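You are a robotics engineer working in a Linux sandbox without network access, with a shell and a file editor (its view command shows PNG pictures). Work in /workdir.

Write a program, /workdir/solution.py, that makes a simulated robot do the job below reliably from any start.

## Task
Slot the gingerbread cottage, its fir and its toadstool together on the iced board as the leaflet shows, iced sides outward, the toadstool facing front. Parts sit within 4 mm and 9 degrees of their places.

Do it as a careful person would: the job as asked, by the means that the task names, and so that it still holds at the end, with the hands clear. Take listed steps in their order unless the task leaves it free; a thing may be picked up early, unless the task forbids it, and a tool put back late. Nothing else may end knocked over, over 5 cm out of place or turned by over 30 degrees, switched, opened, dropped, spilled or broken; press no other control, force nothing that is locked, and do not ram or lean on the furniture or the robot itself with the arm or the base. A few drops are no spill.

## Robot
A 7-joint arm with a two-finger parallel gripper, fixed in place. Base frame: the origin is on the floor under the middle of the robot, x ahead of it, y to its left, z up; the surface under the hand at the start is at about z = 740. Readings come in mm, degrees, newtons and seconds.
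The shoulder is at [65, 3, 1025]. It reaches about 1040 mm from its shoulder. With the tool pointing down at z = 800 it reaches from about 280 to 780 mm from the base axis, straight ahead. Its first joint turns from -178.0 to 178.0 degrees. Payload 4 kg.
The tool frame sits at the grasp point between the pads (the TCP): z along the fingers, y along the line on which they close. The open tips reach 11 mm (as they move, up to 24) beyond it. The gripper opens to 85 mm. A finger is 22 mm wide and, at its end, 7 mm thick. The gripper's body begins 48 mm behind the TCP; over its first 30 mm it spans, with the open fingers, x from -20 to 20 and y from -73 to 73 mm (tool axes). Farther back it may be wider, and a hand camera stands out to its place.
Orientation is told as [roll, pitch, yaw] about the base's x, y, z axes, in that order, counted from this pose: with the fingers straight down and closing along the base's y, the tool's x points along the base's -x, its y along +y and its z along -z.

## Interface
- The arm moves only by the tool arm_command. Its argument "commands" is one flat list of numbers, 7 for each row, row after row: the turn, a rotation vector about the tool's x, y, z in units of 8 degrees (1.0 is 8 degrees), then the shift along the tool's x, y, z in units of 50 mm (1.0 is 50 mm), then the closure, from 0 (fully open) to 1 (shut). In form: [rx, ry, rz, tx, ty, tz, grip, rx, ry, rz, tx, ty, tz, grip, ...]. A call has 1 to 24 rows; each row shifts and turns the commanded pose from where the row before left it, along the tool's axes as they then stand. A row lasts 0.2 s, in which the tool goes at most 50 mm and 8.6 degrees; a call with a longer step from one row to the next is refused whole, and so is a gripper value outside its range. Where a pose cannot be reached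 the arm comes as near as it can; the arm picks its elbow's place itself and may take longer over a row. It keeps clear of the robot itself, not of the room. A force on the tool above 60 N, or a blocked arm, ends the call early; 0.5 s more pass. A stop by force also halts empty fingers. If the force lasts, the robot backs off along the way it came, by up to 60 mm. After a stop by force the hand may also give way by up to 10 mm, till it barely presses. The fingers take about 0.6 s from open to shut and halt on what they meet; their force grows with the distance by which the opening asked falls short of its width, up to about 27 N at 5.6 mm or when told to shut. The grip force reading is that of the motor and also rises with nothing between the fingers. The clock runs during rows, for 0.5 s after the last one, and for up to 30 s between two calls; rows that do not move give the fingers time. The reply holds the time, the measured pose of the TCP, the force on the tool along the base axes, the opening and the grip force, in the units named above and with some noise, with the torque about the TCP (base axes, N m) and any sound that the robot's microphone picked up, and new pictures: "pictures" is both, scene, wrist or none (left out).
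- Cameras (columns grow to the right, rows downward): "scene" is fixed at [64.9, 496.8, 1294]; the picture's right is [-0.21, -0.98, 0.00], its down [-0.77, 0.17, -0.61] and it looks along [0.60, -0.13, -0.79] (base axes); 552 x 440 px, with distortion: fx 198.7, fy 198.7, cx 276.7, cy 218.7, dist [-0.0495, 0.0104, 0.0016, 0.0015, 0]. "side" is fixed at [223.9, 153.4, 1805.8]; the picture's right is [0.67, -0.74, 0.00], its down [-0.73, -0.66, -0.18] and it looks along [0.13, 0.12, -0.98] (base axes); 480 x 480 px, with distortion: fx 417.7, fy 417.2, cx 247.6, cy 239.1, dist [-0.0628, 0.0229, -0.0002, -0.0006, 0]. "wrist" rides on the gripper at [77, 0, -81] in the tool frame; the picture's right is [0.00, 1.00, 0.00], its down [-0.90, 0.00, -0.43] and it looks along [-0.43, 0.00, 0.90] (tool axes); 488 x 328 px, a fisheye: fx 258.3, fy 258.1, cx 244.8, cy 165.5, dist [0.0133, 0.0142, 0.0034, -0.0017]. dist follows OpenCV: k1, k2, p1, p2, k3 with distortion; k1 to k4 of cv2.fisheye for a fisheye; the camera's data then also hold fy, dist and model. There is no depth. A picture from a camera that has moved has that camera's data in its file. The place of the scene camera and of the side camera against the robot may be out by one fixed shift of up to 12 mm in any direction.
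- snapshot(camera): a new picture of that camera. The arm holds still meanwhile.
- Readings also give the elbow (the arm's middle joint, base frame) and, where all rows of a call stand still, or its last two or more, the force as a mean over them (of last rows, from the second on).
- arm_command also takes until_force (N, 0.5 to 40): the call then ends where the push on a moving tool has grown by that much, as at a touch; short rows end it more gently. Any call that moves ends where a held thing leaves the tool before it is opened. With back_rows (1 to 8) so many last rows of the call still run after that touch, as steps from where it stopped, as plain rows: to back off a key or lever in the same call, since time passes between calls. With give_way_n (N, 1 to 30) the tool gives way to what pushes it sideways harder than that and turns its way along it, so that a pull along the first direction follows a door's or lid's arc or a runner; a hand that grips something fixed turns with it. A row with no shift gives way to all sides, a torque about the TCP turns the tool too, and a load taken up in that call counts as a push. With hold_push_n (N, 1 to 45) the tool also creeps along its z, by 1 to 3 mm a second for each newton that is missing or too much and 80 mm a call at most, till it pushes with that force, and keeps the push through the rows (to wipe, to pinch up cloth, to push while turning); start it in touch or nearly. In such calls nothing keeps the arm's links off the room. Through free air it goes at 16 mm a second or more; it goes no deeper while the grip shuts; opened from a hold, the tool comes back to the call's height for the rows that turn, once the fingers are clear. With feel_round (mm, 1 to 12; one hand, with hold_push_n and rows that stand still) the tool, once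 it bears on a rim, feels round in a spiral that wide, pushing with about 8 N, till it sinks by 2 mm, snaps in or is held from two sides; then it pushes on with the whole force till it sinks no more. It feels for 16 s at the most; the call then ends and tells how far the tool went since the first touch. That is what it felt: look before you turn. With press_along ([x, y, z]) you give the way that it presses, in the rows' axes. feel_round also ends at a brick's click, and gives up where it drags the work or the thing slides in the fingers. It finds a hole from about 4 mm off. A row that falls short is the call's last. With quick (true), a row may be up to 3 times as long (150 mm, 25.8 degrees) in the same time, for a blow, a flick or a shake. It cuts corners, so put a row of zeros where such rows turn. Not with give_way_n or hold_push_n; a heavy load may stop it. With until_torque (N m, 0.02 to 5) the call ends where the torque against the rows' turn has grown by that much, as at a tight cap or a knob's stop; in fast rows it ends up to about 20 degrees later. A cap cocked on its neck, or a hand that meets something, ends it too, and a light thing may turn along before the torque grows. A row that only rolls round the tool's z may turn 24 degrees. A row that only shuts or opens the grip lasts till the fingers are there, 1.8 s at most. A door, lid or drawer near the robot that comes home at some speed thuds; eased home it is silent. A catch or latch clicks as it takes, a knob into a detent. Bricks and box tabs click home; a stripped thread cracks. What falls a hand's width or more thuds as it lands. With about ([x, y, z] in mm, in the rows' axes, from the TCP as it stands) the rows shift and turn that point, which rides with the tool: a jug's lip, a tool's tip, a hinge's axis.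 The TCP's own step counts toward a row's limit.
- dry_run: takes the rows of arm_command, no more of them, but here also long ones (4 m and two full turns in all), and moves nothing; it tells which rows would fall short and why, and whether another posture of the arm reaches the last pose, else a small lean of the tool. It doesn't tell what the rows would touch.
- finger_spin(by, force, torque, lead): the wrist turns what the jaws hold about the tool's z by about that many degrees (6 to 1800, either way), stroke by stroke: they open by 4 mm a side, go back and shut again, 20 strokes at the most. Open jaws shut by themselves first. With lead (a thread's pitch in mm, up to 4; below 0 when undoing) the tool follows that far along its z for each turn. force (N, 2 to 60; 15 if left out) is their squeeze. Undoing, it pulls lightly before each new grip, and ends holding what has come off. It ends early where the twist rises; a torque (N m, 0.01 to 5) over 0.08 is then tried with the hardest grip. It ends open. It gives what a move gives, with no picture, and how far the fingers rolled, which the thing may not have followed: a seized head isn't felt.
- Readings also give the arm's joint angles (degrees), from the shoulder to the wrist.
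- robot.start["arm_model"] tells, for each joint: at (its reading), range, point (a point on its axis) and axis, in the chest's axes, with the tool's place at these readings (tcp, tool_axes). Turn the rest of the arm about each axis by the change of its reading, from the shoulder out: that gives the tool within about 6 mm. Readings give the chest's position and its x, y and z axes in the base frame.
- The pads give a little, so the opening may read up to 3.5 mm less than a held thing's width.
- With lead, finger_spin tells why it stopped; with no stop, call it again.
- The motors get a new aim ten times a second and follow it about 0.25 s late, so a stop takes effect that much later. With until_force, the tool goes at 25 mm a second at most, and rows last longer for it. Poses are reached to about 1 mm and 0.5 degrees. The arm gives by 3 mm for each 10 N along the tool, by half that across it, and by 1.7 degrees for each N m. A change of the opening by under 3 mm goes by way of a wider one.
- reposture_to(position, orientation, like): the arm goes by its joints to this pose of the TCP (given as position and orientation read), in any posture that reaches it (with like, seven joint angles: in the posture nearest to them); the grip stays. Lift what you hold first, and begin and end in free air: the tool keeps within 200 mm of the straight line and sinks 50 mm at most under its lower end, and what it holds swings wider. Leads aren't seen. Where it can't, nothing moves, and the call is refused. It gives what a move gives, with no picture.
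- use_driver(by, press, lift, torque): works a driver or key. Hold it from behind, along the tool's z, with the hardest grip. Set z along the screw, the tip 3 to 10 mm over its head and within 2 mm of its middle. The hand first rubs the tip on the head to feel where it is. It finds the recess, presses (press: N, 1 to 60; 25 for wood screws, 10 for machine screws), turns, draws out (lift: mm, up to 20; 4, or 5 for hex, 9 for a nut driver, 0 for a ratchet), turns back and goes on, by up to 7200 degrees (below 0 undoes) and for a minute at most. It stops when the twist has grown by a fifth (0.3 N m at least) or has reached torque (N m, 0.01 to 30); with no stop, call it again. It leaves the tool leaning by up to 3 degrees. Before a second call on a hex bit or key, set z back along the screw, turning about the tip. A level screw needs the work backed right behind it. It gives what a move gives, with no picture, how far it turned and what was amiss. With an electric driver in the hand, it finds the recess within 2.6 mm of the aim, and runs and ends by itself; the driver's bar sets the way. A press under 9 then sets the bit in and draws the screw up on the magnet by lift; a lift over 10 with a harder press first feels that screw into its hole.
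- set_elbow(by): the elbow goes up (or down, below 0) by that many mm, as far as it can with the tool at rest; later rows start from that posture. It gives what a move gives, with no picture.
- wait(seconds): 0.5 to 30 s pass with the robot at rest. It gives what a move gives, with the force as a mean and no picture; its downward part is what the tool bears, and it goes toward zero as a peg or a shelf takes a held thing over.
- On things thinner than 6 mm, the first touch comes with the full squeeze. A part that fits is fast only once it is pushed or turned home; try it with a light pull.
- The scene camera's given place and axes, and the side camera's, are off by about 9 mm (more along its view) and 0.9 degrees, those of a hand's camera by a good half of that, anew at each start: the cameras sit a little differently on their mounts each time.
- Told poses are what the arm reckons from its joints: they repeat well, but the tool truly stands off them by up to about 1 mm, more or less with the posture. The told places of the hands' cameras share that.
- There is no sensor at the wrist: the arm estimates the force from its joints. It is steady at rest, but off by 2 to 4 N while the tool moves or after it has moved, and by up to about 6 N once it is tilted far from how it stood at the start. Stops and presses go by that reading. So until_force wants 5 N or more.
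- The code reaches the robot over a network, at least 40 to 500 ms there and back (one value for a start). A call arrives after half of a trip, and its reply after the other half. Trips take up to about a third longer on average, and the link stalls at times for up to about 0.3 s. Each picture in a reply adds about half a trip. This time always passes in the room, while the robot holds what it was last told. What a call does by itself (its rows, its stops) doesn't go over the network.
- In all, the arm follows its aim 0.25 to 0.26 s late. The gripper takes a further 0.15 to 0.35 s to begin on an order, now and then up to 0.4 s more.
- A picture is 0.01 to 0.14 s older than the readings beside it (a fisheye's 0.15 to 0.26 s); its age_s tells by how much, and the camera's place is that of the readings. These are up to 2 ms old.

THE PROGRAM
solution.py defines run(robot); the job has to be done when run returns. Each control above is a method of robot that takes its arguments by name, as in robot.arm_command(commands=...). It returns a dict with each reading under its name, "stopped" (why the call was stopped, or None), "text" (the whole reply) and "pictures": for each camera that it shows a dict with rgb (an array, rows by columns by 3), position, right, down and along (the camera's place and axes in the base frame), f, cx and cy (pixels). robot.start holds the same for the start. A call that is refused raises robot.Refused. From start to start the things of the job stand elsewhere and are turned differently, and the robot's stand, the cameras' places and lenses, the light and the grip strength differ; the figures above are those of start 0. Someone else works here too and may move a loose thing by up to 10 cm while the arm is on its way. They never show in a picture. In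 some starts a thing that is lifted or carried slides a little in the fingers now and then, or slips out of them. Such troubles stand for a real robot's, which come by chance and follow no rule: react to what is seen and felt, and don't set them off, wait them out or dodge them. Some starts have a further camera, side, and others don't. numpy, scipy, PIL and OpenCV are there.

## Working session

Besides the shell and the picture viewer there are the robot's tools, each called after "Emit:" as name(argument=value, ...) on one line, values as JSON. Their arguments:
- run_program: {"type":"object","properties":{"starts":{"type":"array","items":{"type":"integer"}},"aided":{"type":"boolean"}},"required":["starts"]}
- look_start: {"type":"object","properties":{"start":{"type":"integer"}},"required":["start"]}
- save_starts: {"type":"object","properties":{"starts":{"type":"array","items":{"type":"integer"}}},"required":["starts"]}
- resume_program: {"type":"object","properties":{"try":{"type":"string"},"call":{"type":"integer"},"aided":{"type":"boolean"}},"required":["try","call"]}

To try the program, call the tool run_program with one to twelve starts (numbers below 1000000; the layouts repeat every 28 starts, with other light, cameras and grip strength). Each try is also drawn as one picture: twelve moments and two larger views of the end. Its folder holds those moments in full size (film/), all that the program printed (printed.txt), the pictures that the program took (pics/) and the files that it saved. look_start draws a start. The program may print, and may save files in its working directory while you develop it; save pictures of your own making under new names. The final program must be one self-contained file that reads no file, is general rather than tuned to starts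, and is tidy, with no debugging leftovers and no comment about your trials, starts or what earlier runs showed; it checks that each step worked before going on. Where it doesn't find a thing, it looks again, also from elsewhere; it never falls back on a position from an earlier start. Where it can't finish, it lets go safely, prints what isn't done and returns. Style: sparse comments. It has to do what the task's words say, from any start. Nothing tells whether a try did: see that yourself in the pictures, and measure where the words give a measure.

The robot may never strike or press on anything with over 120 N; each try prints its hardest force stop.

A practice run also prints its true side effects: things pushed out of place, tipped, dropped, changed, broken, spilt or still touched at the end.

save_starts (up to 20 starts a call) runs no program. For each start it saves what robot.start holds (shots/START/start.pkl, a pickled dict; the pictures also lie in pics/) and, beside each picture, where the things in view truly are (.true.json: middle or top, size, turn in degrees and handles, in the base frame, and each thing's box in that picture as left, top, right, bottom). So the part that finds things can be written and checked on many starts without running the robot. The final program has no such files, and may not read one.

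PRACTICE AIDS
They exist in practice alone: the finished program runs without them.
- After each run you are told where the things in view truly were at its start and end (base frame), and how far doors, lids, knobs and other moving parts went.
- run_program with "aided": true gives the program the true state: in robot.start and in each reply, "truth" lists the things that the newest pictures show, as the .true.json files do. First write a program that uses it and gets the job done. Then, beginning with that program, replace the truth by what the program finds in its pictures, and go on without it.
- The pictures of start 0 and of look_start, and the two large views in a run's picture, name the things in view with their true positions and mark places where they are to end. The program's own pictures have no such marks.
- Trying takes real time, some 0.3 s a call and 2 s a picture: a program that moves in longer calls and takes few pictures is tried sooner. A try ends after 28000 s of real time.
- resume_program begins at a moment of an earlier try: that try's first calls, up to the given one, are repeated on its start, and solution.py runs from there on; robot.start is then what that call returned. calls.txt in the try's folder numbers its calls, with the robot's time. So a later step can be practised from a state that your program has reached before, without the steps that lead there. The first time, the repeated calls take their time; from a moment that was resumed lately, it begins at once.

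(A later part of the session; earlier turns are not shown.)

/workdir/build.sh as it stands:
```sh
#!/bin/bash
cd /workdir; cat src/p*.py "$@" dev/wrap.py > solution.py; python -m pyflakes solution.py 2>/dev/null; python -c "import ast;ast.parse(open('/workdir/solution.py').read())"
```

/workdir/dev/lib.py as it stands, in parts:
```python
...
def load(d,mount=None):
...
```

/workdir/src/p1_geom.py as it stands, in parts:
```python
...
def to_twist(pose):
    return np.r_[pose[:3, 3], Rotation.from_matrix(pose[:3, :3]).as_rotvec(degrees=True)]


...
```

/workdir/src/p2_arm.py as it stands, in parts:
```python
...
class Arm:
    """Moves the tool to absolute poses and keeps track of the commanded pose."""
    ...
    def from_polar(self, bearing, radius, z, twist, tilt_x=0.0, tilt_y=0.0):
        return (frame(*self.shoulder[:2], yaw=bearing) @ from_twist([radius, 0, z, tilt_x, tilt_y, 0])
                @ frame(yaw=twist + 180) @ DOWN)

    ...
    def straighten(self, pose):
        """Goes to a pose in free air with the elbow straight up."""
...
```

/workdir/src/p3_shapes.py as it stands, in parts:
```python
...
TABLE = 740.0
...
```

```bash
cd /workdir; cat src/p5_find.py src/p6_scene.py; cat dev/wrap.py
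```

```text
# ---------------------------------------------------------------- finding by colour

# Logarithms of red over green and of green over blue, counted from the table's.
TINTS = {"table": (0.0, 0.0), "white": (0.09, -0.08), "floor": (0.21, 0.02), "wood": (0.21, 0.15),
         "baked": (0.42, 0.23), "red": (0.78, -0.02), "green": (-0.12, 0.34)}
WARM = ("wood", "baked", "red", "green")
GROUND = ("table", "white")
CELL = 3.0


def tint(rgb):
    level = np.log(cv2.GaussianBlur(rgb.astype(np.float32), (0, 0), 0.8) + 4)
    return level[..., :2] - level[..., 1:]


def table_tint(views):
    tints = np.vstack([tint(view.rgb)[view.clear > 0][::7] for view in views])
    green = tints[:, 1] - tints[:, 0]
    mode = np.median(tints[green > np.percentile(green, 88)], 0)
    for _ in range(8):
        mode = tints[norm(tints - mode, axis=1) < 0.05].mean(0)
    return mode


def colour_mask(view, colours):
    if view.labels is None:
        view.labels = norm((tint(view.rgb) - view.cast)[:, :, None] - list(TINTS.values()), axis=3).argmin(2)
    return np.isin(list(TINTS), colours).astype(np.float32)[view.labels]


def colour_votes(views, points, colours, others=()):
    """In how many views each point has one of the colours, and in how many it shows."""
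    votes, seen = np.zeros((2, *points.shape[:-1]), np.float32)
    for view in views:
        pixels = view.project(points)
        shown = view.shows(pixels)
        for other in others:
            shown &= ~other.hides(points, view.pose[:3, 3])
        votes += shown * sample(colour_mask(view, colours), pixels)
        seen += shown
    return votes, seen


def grid(span, z, cell=CELL):
    ticks = cell * np.arange(-int(span / cell), int(span / cell) + 1)
    return np.dstack([*np.meshgrid(ticks, ticks), np.full((len(ticks),) * 2, z)])


def section(things, z, inner, outer):
    """The points at this height that lie between two distances from the things."""
    points = grid(260, z, CELL / 2).reshape(-1, 3)
    distance = np.min([thing.distance(points) for thing in things], 0)
    return points[(inner < distance) & (distance < outer)]


def search(views, layers, centre, span, count=6):
    """The level poses round the centre at which layers of points (points, colours, weight) match best."""
    layers = [(points, colours, weight / sum(layer[2] for layer in layers)) for points, colours, weight in layers]
    maps = []
    for points, colours, _ in layers:
        votes, seen = colour_votes(views, grid(span + 140, points[0, 2]) + [*centre[:2], 0], colours)
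        maps.append((votes + 0.04) / (seen + 0.1))
    scores = []
    for yaw in range(0, 360, 5):
        score = 0
        for (points, _, weight), colour_map in zip(layers, maps):
            cells = np.round(apply(frame(yaw=yaw), points)[:, :2] / CELL).astype(int)
            half = abs(cells).max()
            kernel = np.zeros((2 * half + 1,) * 2, np.float32)
            np.add.at(kernel, tuple(cells.T[::-1] + half), weight / len(cells))
            score = score + cv2.filter2D(colour_map, -1, kernel, borderType=cv2.BORDER_CONSTANT)
        scores.append(score)
    places = grid(span + 140, 0)
    best, yaws, found = np.max(scores, 0) * (norm(places, axis=2) < span), 5 * np.argmax(scores, 0), []
    for _ in range(count):
        index = np.unravel_index(best.argmax(), best.shape)
        found.append((best[index], frame(*places[index][:2] + centre[:2], yaw=yaws[index])))
        best[norm(places - places[index], axis=2) < 30] = 0
    return found


def signature(things):
    """The layers of colour by which a thing, with what stands on it, is known from above."""
    shape, z = things[0].shape, things[0].middle[2]
    if shape is LEAFLET:
        return [(section(things, TABLE + 15, -9, 3), "white", 1), (section(things, TABLE + 70, -9, 3), "white", 0.5),
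                (np.array([(x, -12, TABLE) for x in range(-210, 211, 3)]), "table", 1),
                (np.array([(x, y, TABLE + 20) for x in (-222, 222) for y in range(26)]), "table", 1)]
    top = UP * (0.3 if shape is WAFER else 1) * (things[0].points[:, 2].max() - z)
    inside = section(things[:1], z, -99, -1.5) + top
    ring = section(things[:1], z, *((5, 15) if shape is BOARD else (3, 9))) + top
    layers = [(inside, {BOARD: "white", WAFER: "wood"}.get(shape, WARM), 1),
              (ring, "table" if shape is BOARD else GROUND, 1)]
    if shape is ROOF:
        layers.append((grid(4, z + 13, 1).reshape(-1, 3), "red", 0.5))
    if shape is SHORT_RACK:
        layers.append((inside, ("wood", "green"), 0.5))
    if len(things) > 1:
        layers.append((section(things[1:], z + 45, -99, 0), ("baked", "red", "green"), len(things) / 4))
    return [layer for layer in layers if len(layer[0])]


# ---------------------------------------------------------------- the scene

SURE = 0.62


@functools.lru_cache
def hand_spheres(opening):
    """Centres in the tool frame and radii of spheres that cover the fingers, the hand and its camera."""
    fingers = np.vstack([np.linspace(block[:, None], block, 7).reshape(-1, 3) for block in finger_blocks(opening)])
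    fingers = fingers[np.unique(np.round(fingers / 7), axis=0, return_index=True)[1]]
    fingers = np.vstack([fingers, *finger_blocks(opening)])
    body = [(82, 0, -92, 33), (50, 0, -120, 33), (55, 25, -160, 22), (55, -25, -160, 22)]
    body += [(0, 0, z, 48) for z in range(-130, -330, -30)]
    spheres = np.vstack([np.c_[fingers, np.zeros(len(fingers))], body])
    return spheres[:, :3], spheres[:, 3]


def level_fit(thing, views, others, shift, turn, lift=0.3, tilt=0.2, search=True):
    """Fits a thing that can shift along the table and turn about the vertical."""
    pivot = inv(thing.pose) @ frame(*thing.pose[:3, 3])
    return fit(thing, views, others, [shift, shift, lift, tilt, tilt, turn], pivot, search)


class Scene:
    """Knows where things are, keeps that up to date by looking, and moves the hand among them."""

    def __init__(self, arm):
        self.arm = arm
        self.mount, self.cast = np.zeros(6), np.zeros(2)
        self.things, self.overview = [], []
        self.board = self.held = self.grip = None

    def on(self, base):
        return [thing for thing in self.things if thing.base is base]

    def clearance(self, tool, opening, things=None):
        """The least gap between the hand, with what it holds, and the things."""
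        points, radii = hand_spheres(round(opening))
        if self.held:
            load = apply(inv(self.grip), self.held.shape.samples[0])
            points, radii = np.vstack([points, load]), np.r_[radii, np.zeros(len(load))]
        points = apply(tool, points)
        gap = min(40, (points[:, 2] - radii).min() - TABLE + 8)
        for thing in self.things if things is None else things:
            near = norm(points - thing.middle, axis=1) - radii < gap + norm(thing.shape.high - thing.shape.middle)
            if near.any() and thing is not self.held:
                margin = 15 if thing.shape is LEAFLET else 0
                gap = min(gap, (thing.distance(points[near]) - radii[near]).min() - margin)
        return gap

    def go(self, goal, tries=3):
        """Takes the lowest way to the goal that keeps clear of everything."""
        arm, goal = self.arm, self.arm.within_reach(goal)
        needed = min(20, *(self.clearance(pose, arm.opening) - 2 for pose in (arm.aim, goal)))
        best = -np.inf, None
        for height in (0, 160, 220, 280, 340, 400):
            route = arm.route(goal, TABLE + height)
            halves = [a @ from_twist(to_twist(inv(a) @ b) / 2) for a, b in zip([arm.aim] + route, route)]
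            gap = min(self.clearance(pose, arm.opening) for pose in route + halves)
            if gap > best[0] + 1:
                best = gap, route
            if gap >= needed:
                break
        if best[0] < needed: print('      tight route', best[0], needed)  # DEV
        if not arm.move(*best[1], goal, goal):
            if tries == 1:
                raise Trouble("the arm does not reach that far")
            self.go(goal, tries - 1)

    def look(self):
        picture = self.arm.robot.snapshot(camera="wrist")["pictures"]["wrist"]
        if self.held:
            self.held.pose = self.arm.pose @ inv(self.grip)
        _dev_look(self)  # DEV
        return View(picture, self.arm.pose, self.arm.width, self.mount, self.cast)

    def look_at(self, target, yaws, elevation, distance):
        """A view of the target, from as near to one of these sides as the arm comfortably gets."""
        options = []
        for yaw, aside, slope, farther in itertools.product(yaws, range(-180, 180, 15), range(45, 100, 8), (0, 40, 90)):
            tool = (frame(*target, yaw=yaw + aside) @ DOWN @ frame(pitch=slope - 90)
                    @ frame(z=-distance - farther) @ inv(CAMERA))
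            options.append(((aside / 40) ** 2 + ((slope - elevation) / 15) ** 2 + farther / 40, tool))
        best = np.inf, None
        for cost, tool in sorted(options, key=lambda option: option[0]):
            if cost < best[0]:
                near = self.arm.within_reach(tool)
                cost += self.arm.strain(near) + (norm(near - tool) / 40) ** 2
                cost += abs(self.arm.polar(near)[3] - self.arm.polar(self.arm.aim)[3]) / 400
            if cost < best[0]:
                cost += 3 * max(0, 30 - self.clearance(near, self.arm.opening))
            if cost < best[0]:
                best = cost, near
        self.go(best[1])
        return self.look()

    def look_round(self, target, distance=330, start=0):
        bearing = heading(target - self.arm.shoulder)
        return [self.look_at(target, [bearing + start + yaw], 78, distance) for yaw in (80, 180, 280)]

    def sweep(self, shift=0):
        """Views of all of the table that is within reach."""
        arm, views = self.arm, []
        for radius, twist, bearings in ((560, 90, (90, 60, 30, 0, -30)), (380, -90, (-40, -5, 30, 65))):
            for bearing in bearings:
                self.go(arm.from_polar(bearing + shift, radius, TABLE + 350, -twist if shift else twist) @ frame(pitch=12))
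                views.append(self.look())
        return views

    def find(self, views, groups, centre, span):
        """The best match in the views for one of the groups of things, which are given round the origin."""
        best = 0, None
        for group in groups:
            shape = group[0].shape
            found = search(views, signature(group), centre, span)
            for (score, place), turn in itertools.product(found, (0, 180) if shape is BOARD or group[1:] else (0,)):
                things = [Thing(t.shape, place @ frame(yaw=turn) @ t.pose) for t in group]
                first, start = things[0], things[0].pose
                core = (first.points + first.middle) / 2
                if score < found[0][0] - 0.15 or any(np.mean(t.distance(core) < 0) > 0.3 for t in self.things):
                    continue
                near = sorted(views, key=lambda view: -view.shows(view.project(first.points)).mean()
                              / norm(first.middle - view.pose[:3, 3]))[:3]
                others = self.things + things
                if self.mount.any():
                    match = level_fit(first, near, others, 8, 5, *((7, 8) if shape is WAFER else (1, 0.5)))
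                else:
                    match = level_fit(first, near[:1], others, 20, 5, 18, 0.7)
                print('   find', shape.name, first.middle, round(score, 2), round(match, 2))  # DEV
                if score > 0.5 and (match > 0.45 or shape is LEAFLET) and score + match > best[0]:
                    best = score + match, [first.pose] + [first.pose @ inv(start) @ t.pose for t in things[1:]]
        return best[1]

    def discover(self, *groups):
        """Finds a thing anywhere on the table, if need be in a new sweep."""
        for shift in (0, 15, -15):
            if shift:
                self.overview = self.sweep(shift)
            poses = self.find(self.overview, groups, self.arm.from_polar(30, 380, 0, 0)[:3, 3], 720)
            if poses:
                self.things.append(Thing(groups[0][0].shape, poses[0]))
                return self.things[-1]
        raise Trouble(f"the {groups[0][0].shape.name} is nowhere to be seen")

    def survey(self):
        arm = self.arm
        arm.move(raised(arm.aim, max(0, TABLE + 350 - arm.aim[2, 3])))
        arm.straighten(arm.from_polar(arm.polar(arm.aim)[0], 400, TABLE + 350, 90))
        self.overview = self.sweep()
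        self.cast[:] = table_tint(self.overview)
        self.board = self.discover([Thing(BOARD, frame(z=TABLE + 16))])
        leaflet = self.find(self.overview, [[Thing(LEAFLET, frame(z=TABLE, roll=62))]], self.board.middle, 400)
        self.things += [Thing(LEAFLET, pose) for pose in leaflet or ()]
        self.calibrate()
        racks = []
        for shape, fill in ((SHORT_RACK, ()), (LONG_RACK, RACK_SLOTS)):
            pose = frame(z=TABLE) @ UPRIGHT
            racks.append(self.discover([Thing(shape, pose)] + [Thing(WALL, pose @ slot) for slot in fill]))
        for shape in (ROOF, ROOF):
            self.discover(*lying(shape))
        for rack in racks:
            self.take_stock(rack)
        self.discover(*lying(WAFER))

    def calibrate(self):
        for attempt in range(3):
            middle = self.board.pose[:3, 3]
            bearing = heading(middle - self.arm.shoulder) + 180 + 10 * attempt
            views = [self.look_at(middle + apply(frame(yaw=bearing + yaw), [0, aside, 0]), [bearing + yaw], slope, distance)
                     for yaw, slope, distance, aside in ((-100, 61, 210, 70), (-50, 85, 280, -70), (0, 53, 260, 0),
                                                         (50, 85, 210, 70), (100, 61, 280, -70), (90, 69, 190, 0))]
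            if calibrate(self.board, views, self.things, self.mount):
                for view in self.overview:
                    view.mask_fingers()
                return
            self.mount[:] = 0
            self.find_again(self.board)
        raise Trouble("the pictures of the board do not agree")

    def take_stock(self, rack):
        """Finds which part stands in which slot of a rack, and which way its icing faces."""
        for attempt in range(3):
            along = heading(rack.pose[:3, 0]) + 15 * attempt
            views = [self.look_at(rack.middle + 30 * UP, [along + yaw, along - yaw], slope, 240)
                     for yaw, slope in ((40, 53), (90, 77), (140, 53))]
            trials = {}
            for slot, shape in itertools.product(range(4), set(RACKED[rack.shape]) - {None}):
                part = Thing(shape, rack.pose @ RACK_SLOTS[slot], rack)
                trials[slot, shape] = fit(part, views, [rack], [6, 0.5, 3, 3, 2, 0.3]), part
            order = max(itertools.permutations(RACKED[rack.shape]),
                        key=lambda shapes: sum(trials[key][0] for key in enumerate(shapes) if key[1]))
            parts = [trials[key][1] for key in enumerate(order) if key[1]]
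            matches = [fit(part, views, parts + [rack], [3, 0.5, 2, 3, 1, 0.3]) for part in parts]
            print('stock', {(k[0], k[1].name): round(v[0], 2) for k, v in trials.items()}, np.array(matches))  # DEV
            if min(matches) > SURE:
                self.things += parts
                level_fit(rack, views, parts, 3, 2)
                for part in parts:
                    self.face_icing(part, views)
                return
            self.find_again(rack)
        raise Trouble(f"the parts in the {rack.shape.name} cannot be made out")

    def face_icing(self, part, views):
        """Turns the part's frame so that its z points out of the side that shows icing."""
        face = grid(100, 3.6).reshape(-1, 3)
        face = face[part.shape.flat_distance(face) < -4]
        sides, iced = (part.pose, part.pose @ frame(pitch=180)), []
        for pose in sides:
            facing = [view for view in views if angle(pose[:3, 2], view.pose[:3, 3] - part.middle) < 76]
            plain, seen = colour_votes(facing, apply(pose, face), "baked", self.things)
            iced.append((seen.sum() - plain.sum() + 6) / (seen.sum() + 40))
        print('   icing', part.shape.name, np.array(iced), round(angle(sides[int(np.argmax(iced))][:3, 2], self.arm.shoulder - part.middle)))  # DEV
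        part.pose = sides[int(np.argmax(iced))]

    def find_again(self, thing):
        """Looks for a thing that has left its place: near it, and then everywhere."""
        members = [thing] + self.on(thing)
        groups = [[Thing(t.shape, frame(*-thing.middle[:2]) @ t.pose) for t in members]]
        if thing.shape not in (BOARD, *RACKED):
            groups = groups[:thing.shape not in (ROOF, WAFER)] + lying(thing.shape)
        centre = np.r_[thing.middle[:2], TABLE]
        for span in (160, 720):
            views = self.look_round(centre) if span < 200 else self.sweep()
            everything, self.things = self.things, [t for t in self.things if t not in members]
            poses = self.find(views, groups, centre, span)
            self.things = everything
            if poses:
                for member, pose in zip(members, poses):
                    member.pose = pose
                thing.base = None
                return
        raise Trouble(f"the {thing.shape.name} is nowhere to be seen")

    def free_spots(self, shape):
        """Level poses on the table with the most bare table round the shape."""
        area = section([Thing(shape, frame(z=TABLE))], TABLE, -99, 50)
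        found = search(self.overview, [(area, "table", 1)], self.arm.from_polar(30, 380, 0, 0)[:3, 3], 330, 20)
        print('   spots', [(round(float(s), 2), p[:2, 3].round()) for s, p in found[:6]])  # DEV
        return [spot for score, spot in found if score > found[0][0] - 0.03]

    def refit_base(self, base, views, shift=3.0, turn=1.5):
        """Corrects the pose of a rack or the board, and with it what stands in it. False if it is not there."""
        trial = Thing(base.shape, base.pose)
        match = level_fit(trial, views, [t for t in self.things if t is not base], shift, turn, 0.4, 0.15)
        print('      base', base.shape.name, round(match, 2), to_twist(inv(base.pose) @ trial.pose))  # DEV
        if match > SURE:
            for thing in self.on(base) + [base]:
                thing.pose = trial.pose @ inv(base.pose) @ thing.pose
        return match > SURE

    def refit(self, part, views, play=1.0):
        """Corrects the pose of a part. False if it is not there."""
        spread = {ROOF: [4, 4, 1, 1.5, 1.5, 4], WAFER: [5, 5, 3, 0, 4, 4]}.get(part.shape, [3, 1, 2, 4, 2, 1])
        if part.shape is WAFER and part.base:
            spread = [5, 0.5, 0.5, 0, 0.4, 0.4]
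        trial = Thing(part.shape, part.pose)
        match = fit(trial, views, [t for t in self.things if t is not part], play * np.array(spread))
        print('      refit', part.shape.name, len(views), round(match, 2), to_twist(inv(part.pose) @ trial.pose))  # DEV
        if match > SURE:
            part.pose = trial.pose
        return match > SURE

    def examine(self, part):
        """Measures the pose of a part from two sides, and follows it if it has moved. Returns the views."""
        for attempt in range(4):
            along = heading(part.pose[:3, 0]) + 10 * attempt
            views = [self.look_at(part.middle, [along + yaw, along + yaw + 180], 61, 190) for yaw in (55, -35)]
            if part.base and not self.refit_base(part.base, views) and not self.refit(part, views):
                self.find_again(part.base)
            elif self.refit(part, views) or self.refit(part, views, 4):
                return views
            else:
                self.find_again(part)
        raise Trouble(f"the {part.shape.name} cannot be made out")


def lying(shape):
    """The ways in which a loose part can lie on the table or on the board."""
    sides = (0,) if shape in (ROOF, WAFER) else (0, 180)
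    return [[Thing(shape, frame(z=level + shape.high[2], roll=roll) @ frame(*-shape.middle))]
            for level in (TABLE, TABLE + 16) for roll in sides[:1]]




# ---- development wrapper
import sys as _sys, json as _json, time as _time, traceback as _tb
class _Robot:
    def __init__(s, r):
        s._r = r; s.start = r.start; s.Refused = r.Refused; s.n = 0; s.npic = 0; s.truth = {}; s.pics = []; s.last = r.start
        s.f = open('calls.log', 'w')
    def __getattr__(s, name):
        def call(**kw):
            s.n += 1
            r = getattr(s._r, name)(**kw)
            if 'position' in r: s.last = r
            extra = [l for l in r['text'].split('\n') if l.split(':')[0] not in ('time','position','orientation','ft_force','moment','gripper_width','grip_force','joint angles','elbow','chest position','chest axes','taken','mean force','every row is in reach') and 'joints allow' not in l]
            if extra or r['stopped']: print('   !! call', s.n, name, extra, r['stopped'])
            print(s.n, name, len(kw.get('commands', [])) // 7, *[r.get(k) for k in ('time','position','orientation','ft_force','gripper_width','grip_force','joint angles') if k in r], extra or '', file=s.f, flush=True)
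            if 'wrist' in r.get('pictures', {}):
                s.pics.append(dict(call=s.n, width=s.last['gripper_width'], position=s.last['position'], orientation=s.last['orientation'], truth=r.get('truth')))
            return r
        return call
_LOOKS = []
def _dev_look(scene):
    _LOOKS.append(dict(mount=scene.mount.tolist(), things=[(t.shape.name, t.pose.tolist(), t is scene.held) for t in scene.things]))
    print('      [pic %d call %d]' % (len(_LOOKS) - 1, _R.n))
_run = run
def run(robot):
    global _R
    out = _sys.stdout; _sys.stdout = open('out.txt', 'w', buffering=1)
    np.set_printoptions(suppress=True, precision=2, linewidth=200)
    _R = _Robot(robot); t = _time.process_time()
    try: _run(_R)
    except Exception: print(_tb.format_exc()); print('EXC', file=out)
    print('cpu', round(_time.process_time() - t), 'pics', len(_R.pics))
    _json.dump(_LOOKS, open('looks.json', 'w'))
    _json.dump(_R.pics, open('pics.json', 'w')); _sys.stdout = out
```

```bash
cd /workdir; cat runs/022_start78/calls.log; cat runs/022_start59/calls.log; for r in runs/022_start{68,74,79,57,77,69} runs/020_start*; do head -2 $r/calls.log; done; python - <<'E'
import pickle,glob
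for s in range(28):
    d=pickle.load(open(f'/workdir/shots/{s}/start.pkl','rb'))
    print(s,d['position'],d['orientation'],d['joint angles'])
print(d['arm_model'])
E
```

```text
1 arm_command 1 1.3 [-4.5, 376.0, 1075.7] [0.0, 0.0, 0.0] [-0.7, 0.4, -0.1] 85.3 0.0 [96.3, 9.9, -4.0, 90.0, 0.7, 80.1, 79.7] ["out of reach, approached as far as the arm can: row 1 (row 1: the arm would meet the robot's body; short by 14.0 mm and 0.0 degrees)"]
1 arm_command 2 0.9 [54.8, 464.3, 1090.3] [0.1, 0.0, 0.0] [-1.0, 2.2, -1.2] 85.1 0.0 [89.7, 20.9, -1.1, 72.4, 0.4, 86.6, 89.2] 
1 arm_command 2 1.0 [547.4, -16.0, 1090.1] [-0.1, 0.0, 0.1] [1.6, 0.7, 0.0] 85.1 0.0 [22.6, 27.3, 43.0, 68.4, -18.1, 90.8, -163.2] 
T 1 [-0.1 -0.2  0.1 -0.1 -0.1  0. ]
1 arm_command 2 1.0 [347.0, 304.0, 1090.6] [0.2, 0.0, 0.0] [0.0, -0.3, -0.5] 85.2 0.0 [45.8, 14.4, -0.7, 81.5, 0.0, 84.0, 133.5] 
T 1 [-0.2  0.1  0.6  0.1 -0.1  0.1]
1 arm_command 1 0.8 [321.2, 328.9, 1090.1] [0.0, 0.0, 0.0] [-0.2, -0.2, -1.5] 85.1 0.0 [50.4, 14.7, -1.3, 81.1, 0.3, 84.1, 128.4] 
T 1 [-0.1  0.4  0.1  0.   0.   0. ]
1 arm_command 1 1.4 [162.4, 430.7, 1089.9] [0.0, -0.1, 0.0] [-2.2, -1.0, -0.5] 85.2 0.0 [77.6, 17.9, 1.6, 76.8, -0.4, 85.3, 103.9] 
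T 1 [-0.2  0.3 -0.1  0.   0.   0. ]
1 arm_command 2 1.0 [181.5, 422.0, 1090.3] [0.2, -0.1, -0.1] [-0.1, 0.8, -0.3] 85.2 0.1 [71.0, 17.4, -4.1, 77.6, 1.3, 84.8, 105.0] 
T 1 [ 0.2 -0.1  0.3  0.1 -0.  -0.1]
1 arm_command 2 1.0 [115.7, 480.4, 1090.0] [0.1, 0.0, 0.0] [0.7, 0.5, -0.7] 85.3 0.1 [81.6, 23.7, -2.6, 68.3, 1.1, 87.9, 95.9] 
T 1 [ 0.   0.   0.   0.1  0.  -0. ]
1 arm_command 2 1.0 [282.2, 362.8, 1090.2] [0.1, -0.1, -0.1] [0.7, -1.6, -0.8] 85.3 0.1 [57.4, 15.4, -1.4, 80.2, 0.4, 84.3, 121.2] 
T 1 [-0.6  0.1  0.2  0.1 -0.1  0. ]
1 arm_command 1 1.3 [426.0, 172.7, 1090.5] [0.0, -0.1, 0.0] [-0.1, 0.4, -1.4] 85.1 0.2 [1.4, 15.2, -31.7, 83.1, 8.0, 83.9, 147.0] 
T 1 [-0.1 -0.3  0.5  0.   0.   0. ]
1 arm_command 2 1.0 [483.4, 172.7, 1089.4] [0.1, -0.1, 0.0] [0.7, 1.1, -2.5] 85.3 0.0 [-4.3, 25.2, -43.3, 73.0, 17.0, 88.0, 143.4] 
T 1 [ 0.5 -0.8 -0.6  0.1 -0.1 -0.1]
1 arm_command 2 1.1 [332.8, 338.9, 1089.7] [0.1, 0.0, -0.1] [0.3, 0.3, 0.8] 85.2 0.0 [49.6, 16.8, -2.0, 78.4, 0.6, 84.7, 128.4] 
T 1 [ 0.3 -0.4 -0.3  0.1 -0.  -0. ]
0 [440.9, -24.9, 1047.0] [0.2, -0.1, -0.1] [120.0, -43.2, 79.0, 96.1, 42.3, 92.8, 137.7]
1 [282.8, 362.7, 1028.5] [0.0, 0.0, -0.1] [57.8, 17.1, -0.6, 89.3, 0.2, 73.6, 121.4]
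2 [23.4, 423.4, 985.2] [0.0, 0.0, 0.0] [94.3, 19.1, -0.6, 94.9, 0.2, 66.0, 85.0]
3 [445.1, 311.8, 1054.1] [0.0, 0.0, 0.0] [37.0, 26.0, -3.1, 71.3, 1.3, 82.7, 140.0]
4 [482.9, 173.5, 1004.6] [0.0, 0.0, 0.1] [-4.8, 28.0, -42.1, 85.4, 19.1, 74.0, 140.9]
5 [280.5, 323.2, 1054.2] [0.0, 0.0, 0.0] [53.1, 11.8, -3.0, 91.6, 0.6, 76.5, 123.8]
6 [499.0, 23.0, 1007.8] [0.1, -0.1, 0.0] [-32.6, 29.6, -55.7, 88.2, 24.9, 75.4, 154.1]
7 [445.1, 239.8, 979.1] [0.0, 0.0, 0.1] [13.3, 25.7, -27.4, 89.4, 12.4, 67.9, 137.0]
8 [332.5, 339.3, 1037.4] [0.0, 0.0, -0.1] [50.0, 18.1, -1.4, 86.2, 0.4, 75.6, 128.5]
9 [291.5, 355.7, 1030.0] [0.0, 0.0, 0.0] [56.0, 16.9, -1.0, 89.3, 0.3, 73.7, 123.0]
10 [442.8, 99.6, 1088.7] [0.0, 0.0, 0.1] [-32.1, 24.6, -70.6, 84.2, 23.1, 87.4, 142.2]
11 [333.1, 316.3, 1085.2] [0.0, 0.0, 0.0] [49.4, 14.6, 0.5, 82.3, -0.1, 83.2, 131.1]
12 [412.8, 157.3, 1052.8] [0.0, 0.0, -0.1] [-11.6, 16.2, -46.4, 91.6, 12.0, 77.3, 143.6]
13 [260.3, 389.8, 998.2] [0.0, 0.0, 0.0] [62.0, 20.1, -1.0, 90.8, 0.4, 69.0, 117.0]
14 [485.2, 243.9, 1012.6] [0.0, 0.0, 0.1] [14.0, 28.7, -25.8, 77.8, 12.5, 76.3, 140.1]
15 [511.0, -184.3, 992.0] [0.0, 0.1, 0.1] [1.7, 29.6, 39.0, 82.7, -18.8, 74.3, -141.2]
16 [472.2, 46.3, 1069.9] [0.0, 0.0, 0.0] [-32.0, 23.1, -56.9, 84.0, 19.3, 83.3, 155.0]
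17 [453.7, 298.9, 1039.8] [0.0, 0.0, 0.0] [30.6, 26.6, -10.6, 73.5, 4.8, 80.3, 139.0]
18 [392.2, 317.7, 1037.7] [0.1, -0.1, 0.0] [41.1, 21.4, -3.7, 81.5, 1.4, 77.1, 135.2]
19 [426.1, 173.0, 1078.9] [0.0, -0.1, 0.0] [1.4, 15.4, -31.7, 84.9, 8.2, 81.9, 146.7]
20 [314.0, 335.6, 991.8] [0.0, 0.0, 0.0] [51.7, 18.3, -1.3, 94.8, 0.5, 67.0, 126.9]
21 [73.1, 454.3, 1022.5] [0.0, 0.0, -0.1] [86.3, 21.2, -2.7, 84.5, 1.1, 74.3, 90.8]
22 [453.2, 186.5, 984.8] [0.0, 0.0, 0.0] [-1.2, 25.2, -38.6, 92.0, 16.6, 68.6, 139.2]
23 [449.3, 97.7, 1089.1] [0.0, 0.0, 0.0] [-31.7, 25.8, -70.9, 83.1, 24.3, 88.1, 141.8]
24 [144.0, 397.5, 1066.2] [0.0, 0.0, 0.0] [74.8, 13.5, -4.0, 87.2, 0.9, 79.3, 101.1]
25 [459.0, 35.8, 1043.5] [0.1, -0.1, 0.0] [-38.5, 24.5, -63.6, 90.3, 22.1, 79.0, 152.7]
26 [243.5, 403.8, 986.2] [-0.1, 0.0, 0.1] [65.4, 21.4, -0.1, 91.1, 0.0, 67.6, 114.7]
27 [540.2, 56.9, 1017.8] [0.0, 0.0, 0.0] [-23.6, 34.8, -54.0, 77.9, 27.8, 81.1, 150.5]
{'at': [-23.63, 34.79, -53.98, 77.87, 27.84, 81.05, 150.45], 'range': [[-175.0, 175.0], [-126.0, 126.0], [-175.0, 175.0], [2.0, 145.0], [-175.0, 175.0], [-117.0, 117.0], [-175.0, 175.0]], 'point': [[60.0, 0.0, -128.4], [57.8, -4.9, 0.0], [165.2, -58.9, 172.8], [272.8, -101.9, 348.5], [449.6, 4.8, 319.1], [540.5, 56.5, 302.6], [540.4, 56.7, 135.1]], 'axis': [[0.0, 0.0, 1.0], [0.4008, 0.9161, 0.0], [-0.5227, 0.2287, -0.8213], [-0.3728, 0.805, 0.4614], [-0.8594, -0.4871, 0.1554], [-0.4931, 0.87, 0.0002], [0.0, -0.0002, 1.0]], 'slides': [False, False, False, False, False, False, False], 'tcp': [540.4, 56.8, -6.9], 'tool_axes': [[-1.0, 0.0001, 0.0], [0.0001, 1.0, 0.0002], [0.0, 0.0002, -1.0]]}
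```

```bash
cd /workdir; python - <<'E'
import pickle,glob,numpy as np
np.set_printoptions(suppress=True,precision=0)
for f in sorted(glob.glob('/workdir/shots/*/start.pkl'),key=lambda f:int(f.split('/')[-2])):
    d=pickle.load(open(f,'rb'))
    print(f.split('/')[-2],d['position'],{k:np.array(v['position']) for k,v in d['pictures'].items() if k!='wrist'}, d['chest position'])
E
ls runs/022_start78 runs/022_start78/*; grep -h "robot's body" runs/*/calls.log | cut -c1-200 | head -30
```

```text
0 [440.9, -24.9, 1047.0] {'scene': array([  65.,  497., 1294.]), 'side': array([ 224.,  153., 1806.])} [-0.1, -0.0, 1024.7]
1 [282.8, 362.7, 1028.5] {'scene': array([ 224.,  643., 1450.]), 'side': array([ 251.,  -17., 2095.])} [0.0, -0.0, 1024.9]
2 [23.4, 423.4, 985.2] {'scene': array([  55.,  501., 1449.]), 'side': array([ 298.,  148., 1742.])} [-0.1, 0.0, 1024.8]
3 [445.1, 311.8, 1054.1] {'scene': array([ 398.,  636., 1293.]), 'side': array([ 168.,  597., 1732.])} [0.2, 0.0, 1024.6]
4 [482.9, 173.5, 1004.6] {'scene': array([ 232.,  500., 1292.]), 'side': array([ 492.,  428., 1788.])} [-0.0, -0.0, 1024.9]
5 [280.5, 323.2, 1054.2] {'scene': array([ 392.,  638., 1293.]), 'side': array([ 387.,  655., 1730.])} [0.1, -0.1, 1024.6]
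6 [499.0, 23.0, 1007.8] {'scene': array([ 225., -629., 1301.]), 'side': array([ 183.,  235., 1812.])} [-0.0, 0.2, 1024.7]
7 [445.1, 239.8, 979.1] {'scene': array([  62.,  634., 1299.]), 'side': array([   8.,   24., 2068.])} [0.1, -0.1, 1024.7]
8 [332.5, 339.3, 1037.4] {'scene': array([ 394.,  489., 1292.]), 'side': array([ 363.,  670., 1710.])} [-0.0, 0.1, 1024.8]
9 [291.5, 355.7, 1030.0] {'scene': array([ 394.,  492., 1291.]), 'side': array([ 299.,  523., 1771.])} [-0.1, -0.0, 1024.8]
10 [442.8, 99.6, 1088.7] {'scene': array([ 394.,  639., 1452.]), 'side': array([  66.,  204., 1715.])} [-0.1, 0.2, 1024.8]
11 [333.1, 316.3, 1085.2] {'scene': array([ 404.,  644., 1450.]), 'side': array([ 335.,  514., 1758.])} [0.0, -0.1, 1024.7]
12 [412.8, 157.3, 1052.8] {'scene': array([  62.,  497., 1452.]), 'side': array([  92.,  365., 1800.])} [0.1, 0.0, 1024.8]
13 [260.3, 389.8, 998.2] {'scene': array([ 396.,  640., 1291.]), 'side': array([ 300.,  -26., 2083.])} [-0.1, -0.1, 1024.8]
14 [485.2, 243.9, 1012.6] {'scene': array([ 395.,  640., 1291.]), 'side': array([ -20.,  325., 1726.])} [0.1, -0.0, 1024.7]
15 [511.0, -184.3, 992.0] {'scene': array([ 231.,  489., 1294.]), 'side': array([ 222.,  238., 1745.])} [-0.1, 0.0, 1024.7]
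16 [472.2, 46.3, 1069.9] {'scene': array([  54.,  638., 1452.]), 'side': array([ 167.,  282., 1753.])} [0.1, 0.0, 1024.8]
17 [453.7, 298.9, 1039.8] {'scene': array([  66.,  650., 1294.]), 'side': array([ 482.,  220., 2179.])} [-0.1, -0.1, 1024.8]
18 [392.2, 317.7, 1037.7] {'scene': array([  63.,  644., 1293.]), 'side': array([ 296.,  345., 2160.])} [-0.0, -0.0, 1025.0]
19 [426.1, 173.0, 1078.9] {'scene': array([  63.,  645., 1453.]), 'side': array([ 569.,  153., 2086.])} [-0.1, -0.2, 1024.7]
20 [314.0, 335.6, 991.8] {'scene': array([ 226.,  648., 1289.]), 'side': array([ 311.,  313., 2130.])} [-0.1, -0.0, 1024.7]
21 [73.1, 454.3, 1022.5] {'scene': array([ 397.,  644., 1450.]), 'side': array([ 270.,   26., 1758.])} [0.1, -0.0, 1024.9]
22 [453.2, 186.5, 984.8] {'scene': array([ 227.,  497., 1290.]), 'side': array([ 124.,  427., 1732.])} [0.1, 0.1, 1024.7]
23 [449.3, 97.7, 1089.1] {'scene': array([  64.,  498., 1453.]), 'side': array([ 115.,  291., 1784.])} [-0.0, -0.1, 1024.8]
24 [144.0, 397.5, 1066.2] {'scene': array([ 391.,  643., 1452.]), 'side': array([ 242.,  653., 1771.])} [0.1, -0.0, 1024.6]
25 [459.0, 35.8, 1043.5] {'scene': array([ 405.,  485., 1294.]), 'side': array([ 313.,   45., 1791.])} [-0.2, 0.1, 1025.0]
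26 [243.5, 403.8, 986.2] {'scene': array([ 401.,  646., 1449.]), 'side': array([  22.,  187., 2078.])} [0.1, 0.1, 1024.8]
27 [540.2, 56.9, 1017.8] {'scene': array([ 398.,  637., 1452.]), 'side': array([-114.,  178., 2107.])} [-0.2, 0.1, 1024.9]
runs/022_start78/calls.log
runs/022_start78/calls.txt
runs/022_start78/film.png
runs/022_start78/looks.json
runs/022_start78/out.txt
runs/022_start78/pics.json
runs/022_start78/printed.txt
runs/022_start78/solution.py

runs/022_start78:
calls.log
calls.txt
film
film.png
looks.json
out.txt
pics
pics.json
printed.txt
solution.py

runs/022_start78/film:
00_0s.png
01_0s.png
02_0s.png
03_0s.png
04_0s.png
05_0s.png
06_2s.png
07_2s.png
08_2s.png
09_2s.png
10_2s.png
11_2s.png

runs/022_start78/pics:
000_scene.json
000_scene.png
000_side.json
000_side.png
000_wrist.json
000_wrist.png
1 arm_command 1 1.3 [-4.5, 376.0, 1075.7] [0.0, 0.0, 0.0] [-0.7, 0.4, -0.1] 85.3 0.0 [96.3, 9.9, -4.0, 90.0, 0.7, 80.1, 79.7] ["out of reach, approached as far as the arm can: row 1 (row 1: the arm wo
```

View /workdir/runs/022_start78/film.png

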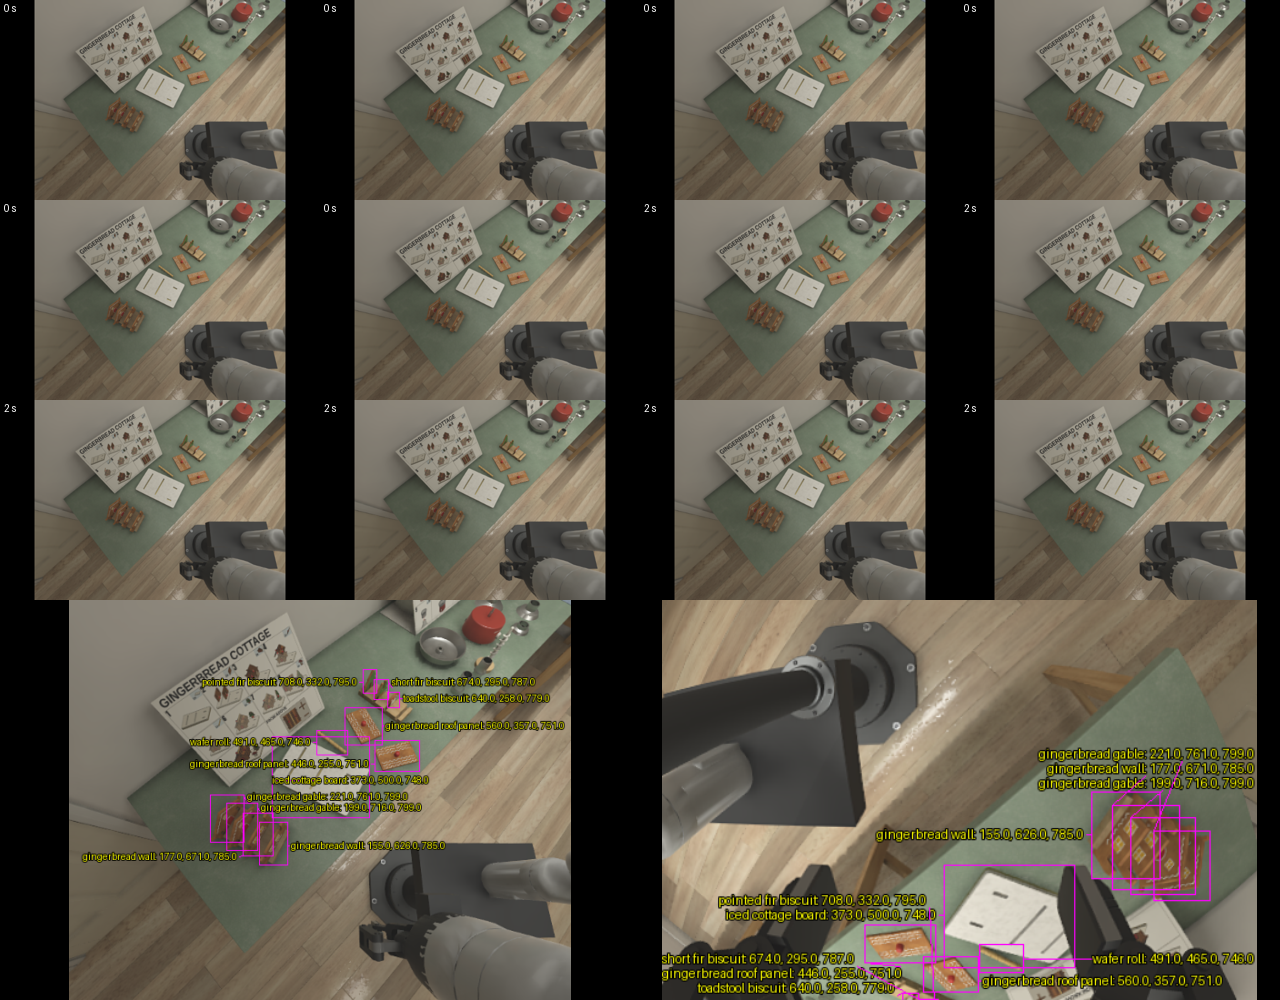

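```bash
cd /workdir; for s in 78 59; do cat runs/022_start$s/pics/000_scene.json; echo; cat runs/022_start$s/calls.txt; done; grep -h "out of reach" runs/02*/calls.log | sed 's/.*\[\["\x27]out of reach//' | cut -c1-330 | head -40
```

```text
{"position": [57.8, 500.0, 1450.0], "right": [0.0027, -1.0, 0.0], "down": [-0.9496, -0.0026, -0.3135], "along": [0.3135, 0.0009, -0.9496], "f": 268.8, "cx": 276.7, "cy": 218.7, "fy": 268.8, "dist": [-0.0495, 0.0104, 0.0016, 0.0015, 0], "model": "radial", "age_s": 0.04}
1 1.3 s arm_command
{"position": [391.1, 642.1, 1291.8], "right": [-0.6634, 0.7483, 0.0], "down": [0.6566, 0.5821, -0.4797], "along": [-0.3589, -0.3182, -0.8775], "f": 198.7, "cx": 276.7, "cy": 218.7, "fy": 198.7, "dist": [-0.0495, 0.0104, 0.0016, 0.0015, 0], "model": "radial", "age_s": 0.101}
1 0.9 s arm_command
302 arm_command 15 472.2 [469.9, 470.3, 898.0] [-2.9, -18.9, -150.2] [1.2, 0.2, -0.9] 16.4 5.1 [45.2, 74.0, 3.5, 6.8, -11.9, 116.5, -18.1] ['out of reach, approached as far as the arm can: row 13 (row 13: joint 6 at its end (1 is at the shoulder); short by 25.0 mm and 5.0 degrees)']
1 arm_command 1 1.3 [-4.5, 376.0, 1075.7] [0.0, 0.0, 0.0] [-0.7, 0.4, -0.1] 85.3 0.0 [96.3, 9.9, -4.0, 90.0, 0.7, 80.1, 79.7] ["out of reach, approached as far as the arm can: row 1 (row 1: the arm would meet the robot's body; short by 14.0 mm and 0.0 degrees)"]
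```

```bash
cd /workdir; cat > dev/e_body.py <<'E'


def run(robot):
    arm = Arm(robot)
    arm.straighten(arm.from_polar(45, 480, TABLE + 350, 90))
    print(arm.state['joint angles'])
    for bearing in (-60, -30, 0, 60, 80, 90, 100, 120):
        for z in (900, 1000, 1090, 1150):
            line = ''
            for radius in (250, 300, 350, 400, 450, 500):
                goal = arm.from_polar(bearing, radius, z, 90)
                rows, last = [], arm.aim
                for p in (arm.from_polar((bearing+45)/2, 520, 1090, 90), arm.from_polar(bearing, 520, 1090, 90), goal):
                    c = to_twist(inv(last) @ p); last = p
                    rows += [*c[3:] / 8, *c[:3] / 50, 0]
                r = robot._r.dry_run(commands=[float(v) for v in rows])
                line += ' B' if 'body' in r['text'] else ' x' if 'short' in r['text'] else ' .'
            print(bearing, z, line)
    print(r['text'])
E
./build.sh dev/e_body.py
```

```text
(no output)
```

Emit:
run_program(starts=[78,59])

```text
start 78: the program ran to its end; ended at 36 s after 193 calls; force stops 0; side effects: none; picture: runs/023_start78/film.png
truly, at the start (base frame, mm): iced cottage board middle [373.0, 500.0, 748.0], turned -117.0 degrees; gingerbread wall middle [155.0, 626.0, 785.0], turned -26.0 degrees; gingerbread gable middle [199.0, 716.0, 799.0], turned -26.0 degrees; gingerbread roof panel middle [446.0, 255.0, 751.0], turned -164.0 degrees; gingerbread wall middle [177.0, 671.0, 785.0], turned -26.0 degrees; gingerbread gable middle [221.0, 761.0, 799.0], turned -26.0 degrees; gingerbread roof panel middle [560.0, 357.0, 751.0], turned -65.0 degrees; wafer roll middle [491.0, 465.0, 746.0], turned 49.0 degrees; toadstool biscuit middle [640.0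, 258.0, 779.0], turned -43.0 degrees; short fir biscuit middle [674.0, 295.0, 787.0], turned -43.0 degrees; pointed fir biscuit middle [708.0, 332.0, 795.0], turned -43.0 degrees
truly, at the end (base frame, mm): iced cottage board middle [373.0, 500.0, 748.0], turned -117.0 degrees; gingerbread wall middle [155.0, 626.0, 785.0], turned -26.0 degrees; gingerbread gable middle [199.0, 716.0, 799.0], turned -26.0 degrees; gingerbread roof panel middle [446.0, 255.0, 751.0], turned -164.0 degrees; gingerbread wall middle [177.0, 671.0, 785.0], turned -26.0 degrees; gingerbread gable middle [221.0, 761.0, 799.0], turned -26.0 degrees; gingerbread roof panel middle [560.0, 357.0, 751.0], turned -65.0 degrees; wafer roll middle [491.0, 465.0, 746.0], turned 49.0 degrees; toadstool biscuit middle [640.0, 258.0, 779.0], turned -43.0 degrees; short fir biscuit middle [674.0, 295.0, 787.0], turned -43.0 degrees; pointed fir biscuit middle [708.0, 332.0, 795.0], turned -43.0 degrees; short biscuit rack middle [657.0, 277.0, 750.0], turned -43.0 degrees

start 59: the program ran to its end; ended at 12 s after 193 calls; force stops 0; side effects: none; picture: runs/023_start59/film.png
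truly, at the start (base frame, mm): iced cottage board middle [384.0, 381.0, 748.0], turned 120.0 degrees; gingerbread wall middle [130.0, 458.0, 785.0], turned -26.0 degrees; gingerbread gable middle [174.0, 548.0, 799.0], turned -26.0 degrees; gingerbread roof panel middle [504.0, 166.0, 751.0], turned -22.0 degrees; gingerbread wall middle [152.0, 503.0, 785.0], turned -26.0 degrees; gingerbread gable middle [196.0, 593.0, 799.0], turned -26.0 degrees; gingerbread roof panel middle [625.0, 292.0, 751.0], turned -23.0 degrees; wafer roll middle [452.0, 290.0, 762.0], turned -133.0 degrees; toadstool biscuit middle [709.0, 190.0, 779.0], turned -39.0 degrees; short fir biscuit middle [740.0, 229.0, 787.0], turned -39.0 degrees; pointed fir biscuit middle [772.0, 268.0, 795.0], turned -39.0 degrees; long biscuit rack middle [163.0, 526.0, 750.0], turned -26.0 degrees
truly, at the end (base frame, mm): iced cottage board middle [384.0, 381.0, 748.0], turned 120.0 degrees; gingerbread wall middle [130.0, 458.0, 785.0], turned -26.0 degrees; gingerbread gable middle [174.0, 548.0, 799.0], turned -26.0 degrees; gingerbread roof panel middle [504.0, 166.0, 751.0], turned -22.0 degrees; gingerbread wall middle [152.0, 503.0, 785.0], turned -26.0 degrees; gingerbread gable middle [196.0, 593.0, 799.0], turned -26.0 degrees; gingerbread roof panel middle [625.0, 292.0, 751.0], turned -23.0 degrees; wafer roll middle [452.0, 290.0, 762.0], turned -133.0 degrees; toadstool biscuit middle [709.0, 190.0, 779.0], turned -39.0 degrees; short fir biscuit middle [740.0, 229.0, 787.0], turned -39.0 degrees; pointed fir biscuit middle [772.0, 268.0, 795.0], turned -39.0 degrees; cottage leaflet middle [534.0, 617.0, 873.0], turned -50.0 degrees
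```

```bash
cd /workdir; grep -v '!!' runs/023_start78/out.txt | cut -c1-300; grep -v '!!' runs/023_start59/out.txt | cut -c1-300; grep body runs/023_start78/out.txt | head -3 | cut -c1-600
```

```text
[52.2, 23.2, 12.3, 69.3, -5.0, 88.1, 94.2]
-60 900  . . . . . .
-60 1000  . . . . . .
-60 1090  . . . . . .
-60 1150  . . . . . .
-30 900  . . . . . .
-30 1000  . . . . . .
-30 1090  . . . . . .
-30 1150  . . . . . .
0 900  . . . . . .
0 1000  . . . . . .
0 1090  . . . . . .
0 1150  . . . . . .
60 900  . . . . . .
60 1000  . . . . . .
60 1090  . . . . . .
60 1150  . . . . . .
80 900  . . . . . .
80 1000  . . . . . .
80 1090  . . . . . .
80 1150  . . . . . .
90 900  . . . . . .
90 1000  . . . . . .
90 1090  . . . . . .
90 1150  . . . . . .
100 900  B . . . . .
100 1000  B . . . . .
100 1090  B . . . . .
100 1150  B . . . . .
120 900  B B . . . .
120 1000  B B . . . .
120 1090  B B . . . .
120 1150  B B . . . .
every row is in reach
cpu 0 pics 0
[53.8, 23.2, 14.9, 69.4, -6.1, 88.1, 95.0]
-60 900  . . . . . .
-60 1000  . . . . . .
-60 1090  . . . . . .
-60 1150  . . . . . .
-30 900  . . . . . .
-30 1000  . . . . . .
-30 1090  . . . . . .
-30 1150  . . . . . .
0 900  . . . . . .
0 1000  . . . . . .
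0 1090  . . . . . .
0 1150  . . . . . .
60 900  . . . . . .
60 1000  . . . . . .
60 1090  . . . . . .
60 1150  . . . . . .
80 900  . . . . . .
80 1000  . . . . . .
80 1090  . . . . . .
80 1150  . . . . . .
90 900  . . . . . .
90 1000  . . . . . .
90 1090  . . . . . .
90 1150  . . . . . .
100 900  B . . . . .
100 1000  B . . . . .
100 1090  B . . . . .
100 1150  B . . . . .
120 900  B B . . . .
120 1000  B B . . . .
120 1090  B B . . . .
120 1150  B B . . . .
every row is in reach
cpu 0 pics 0
```

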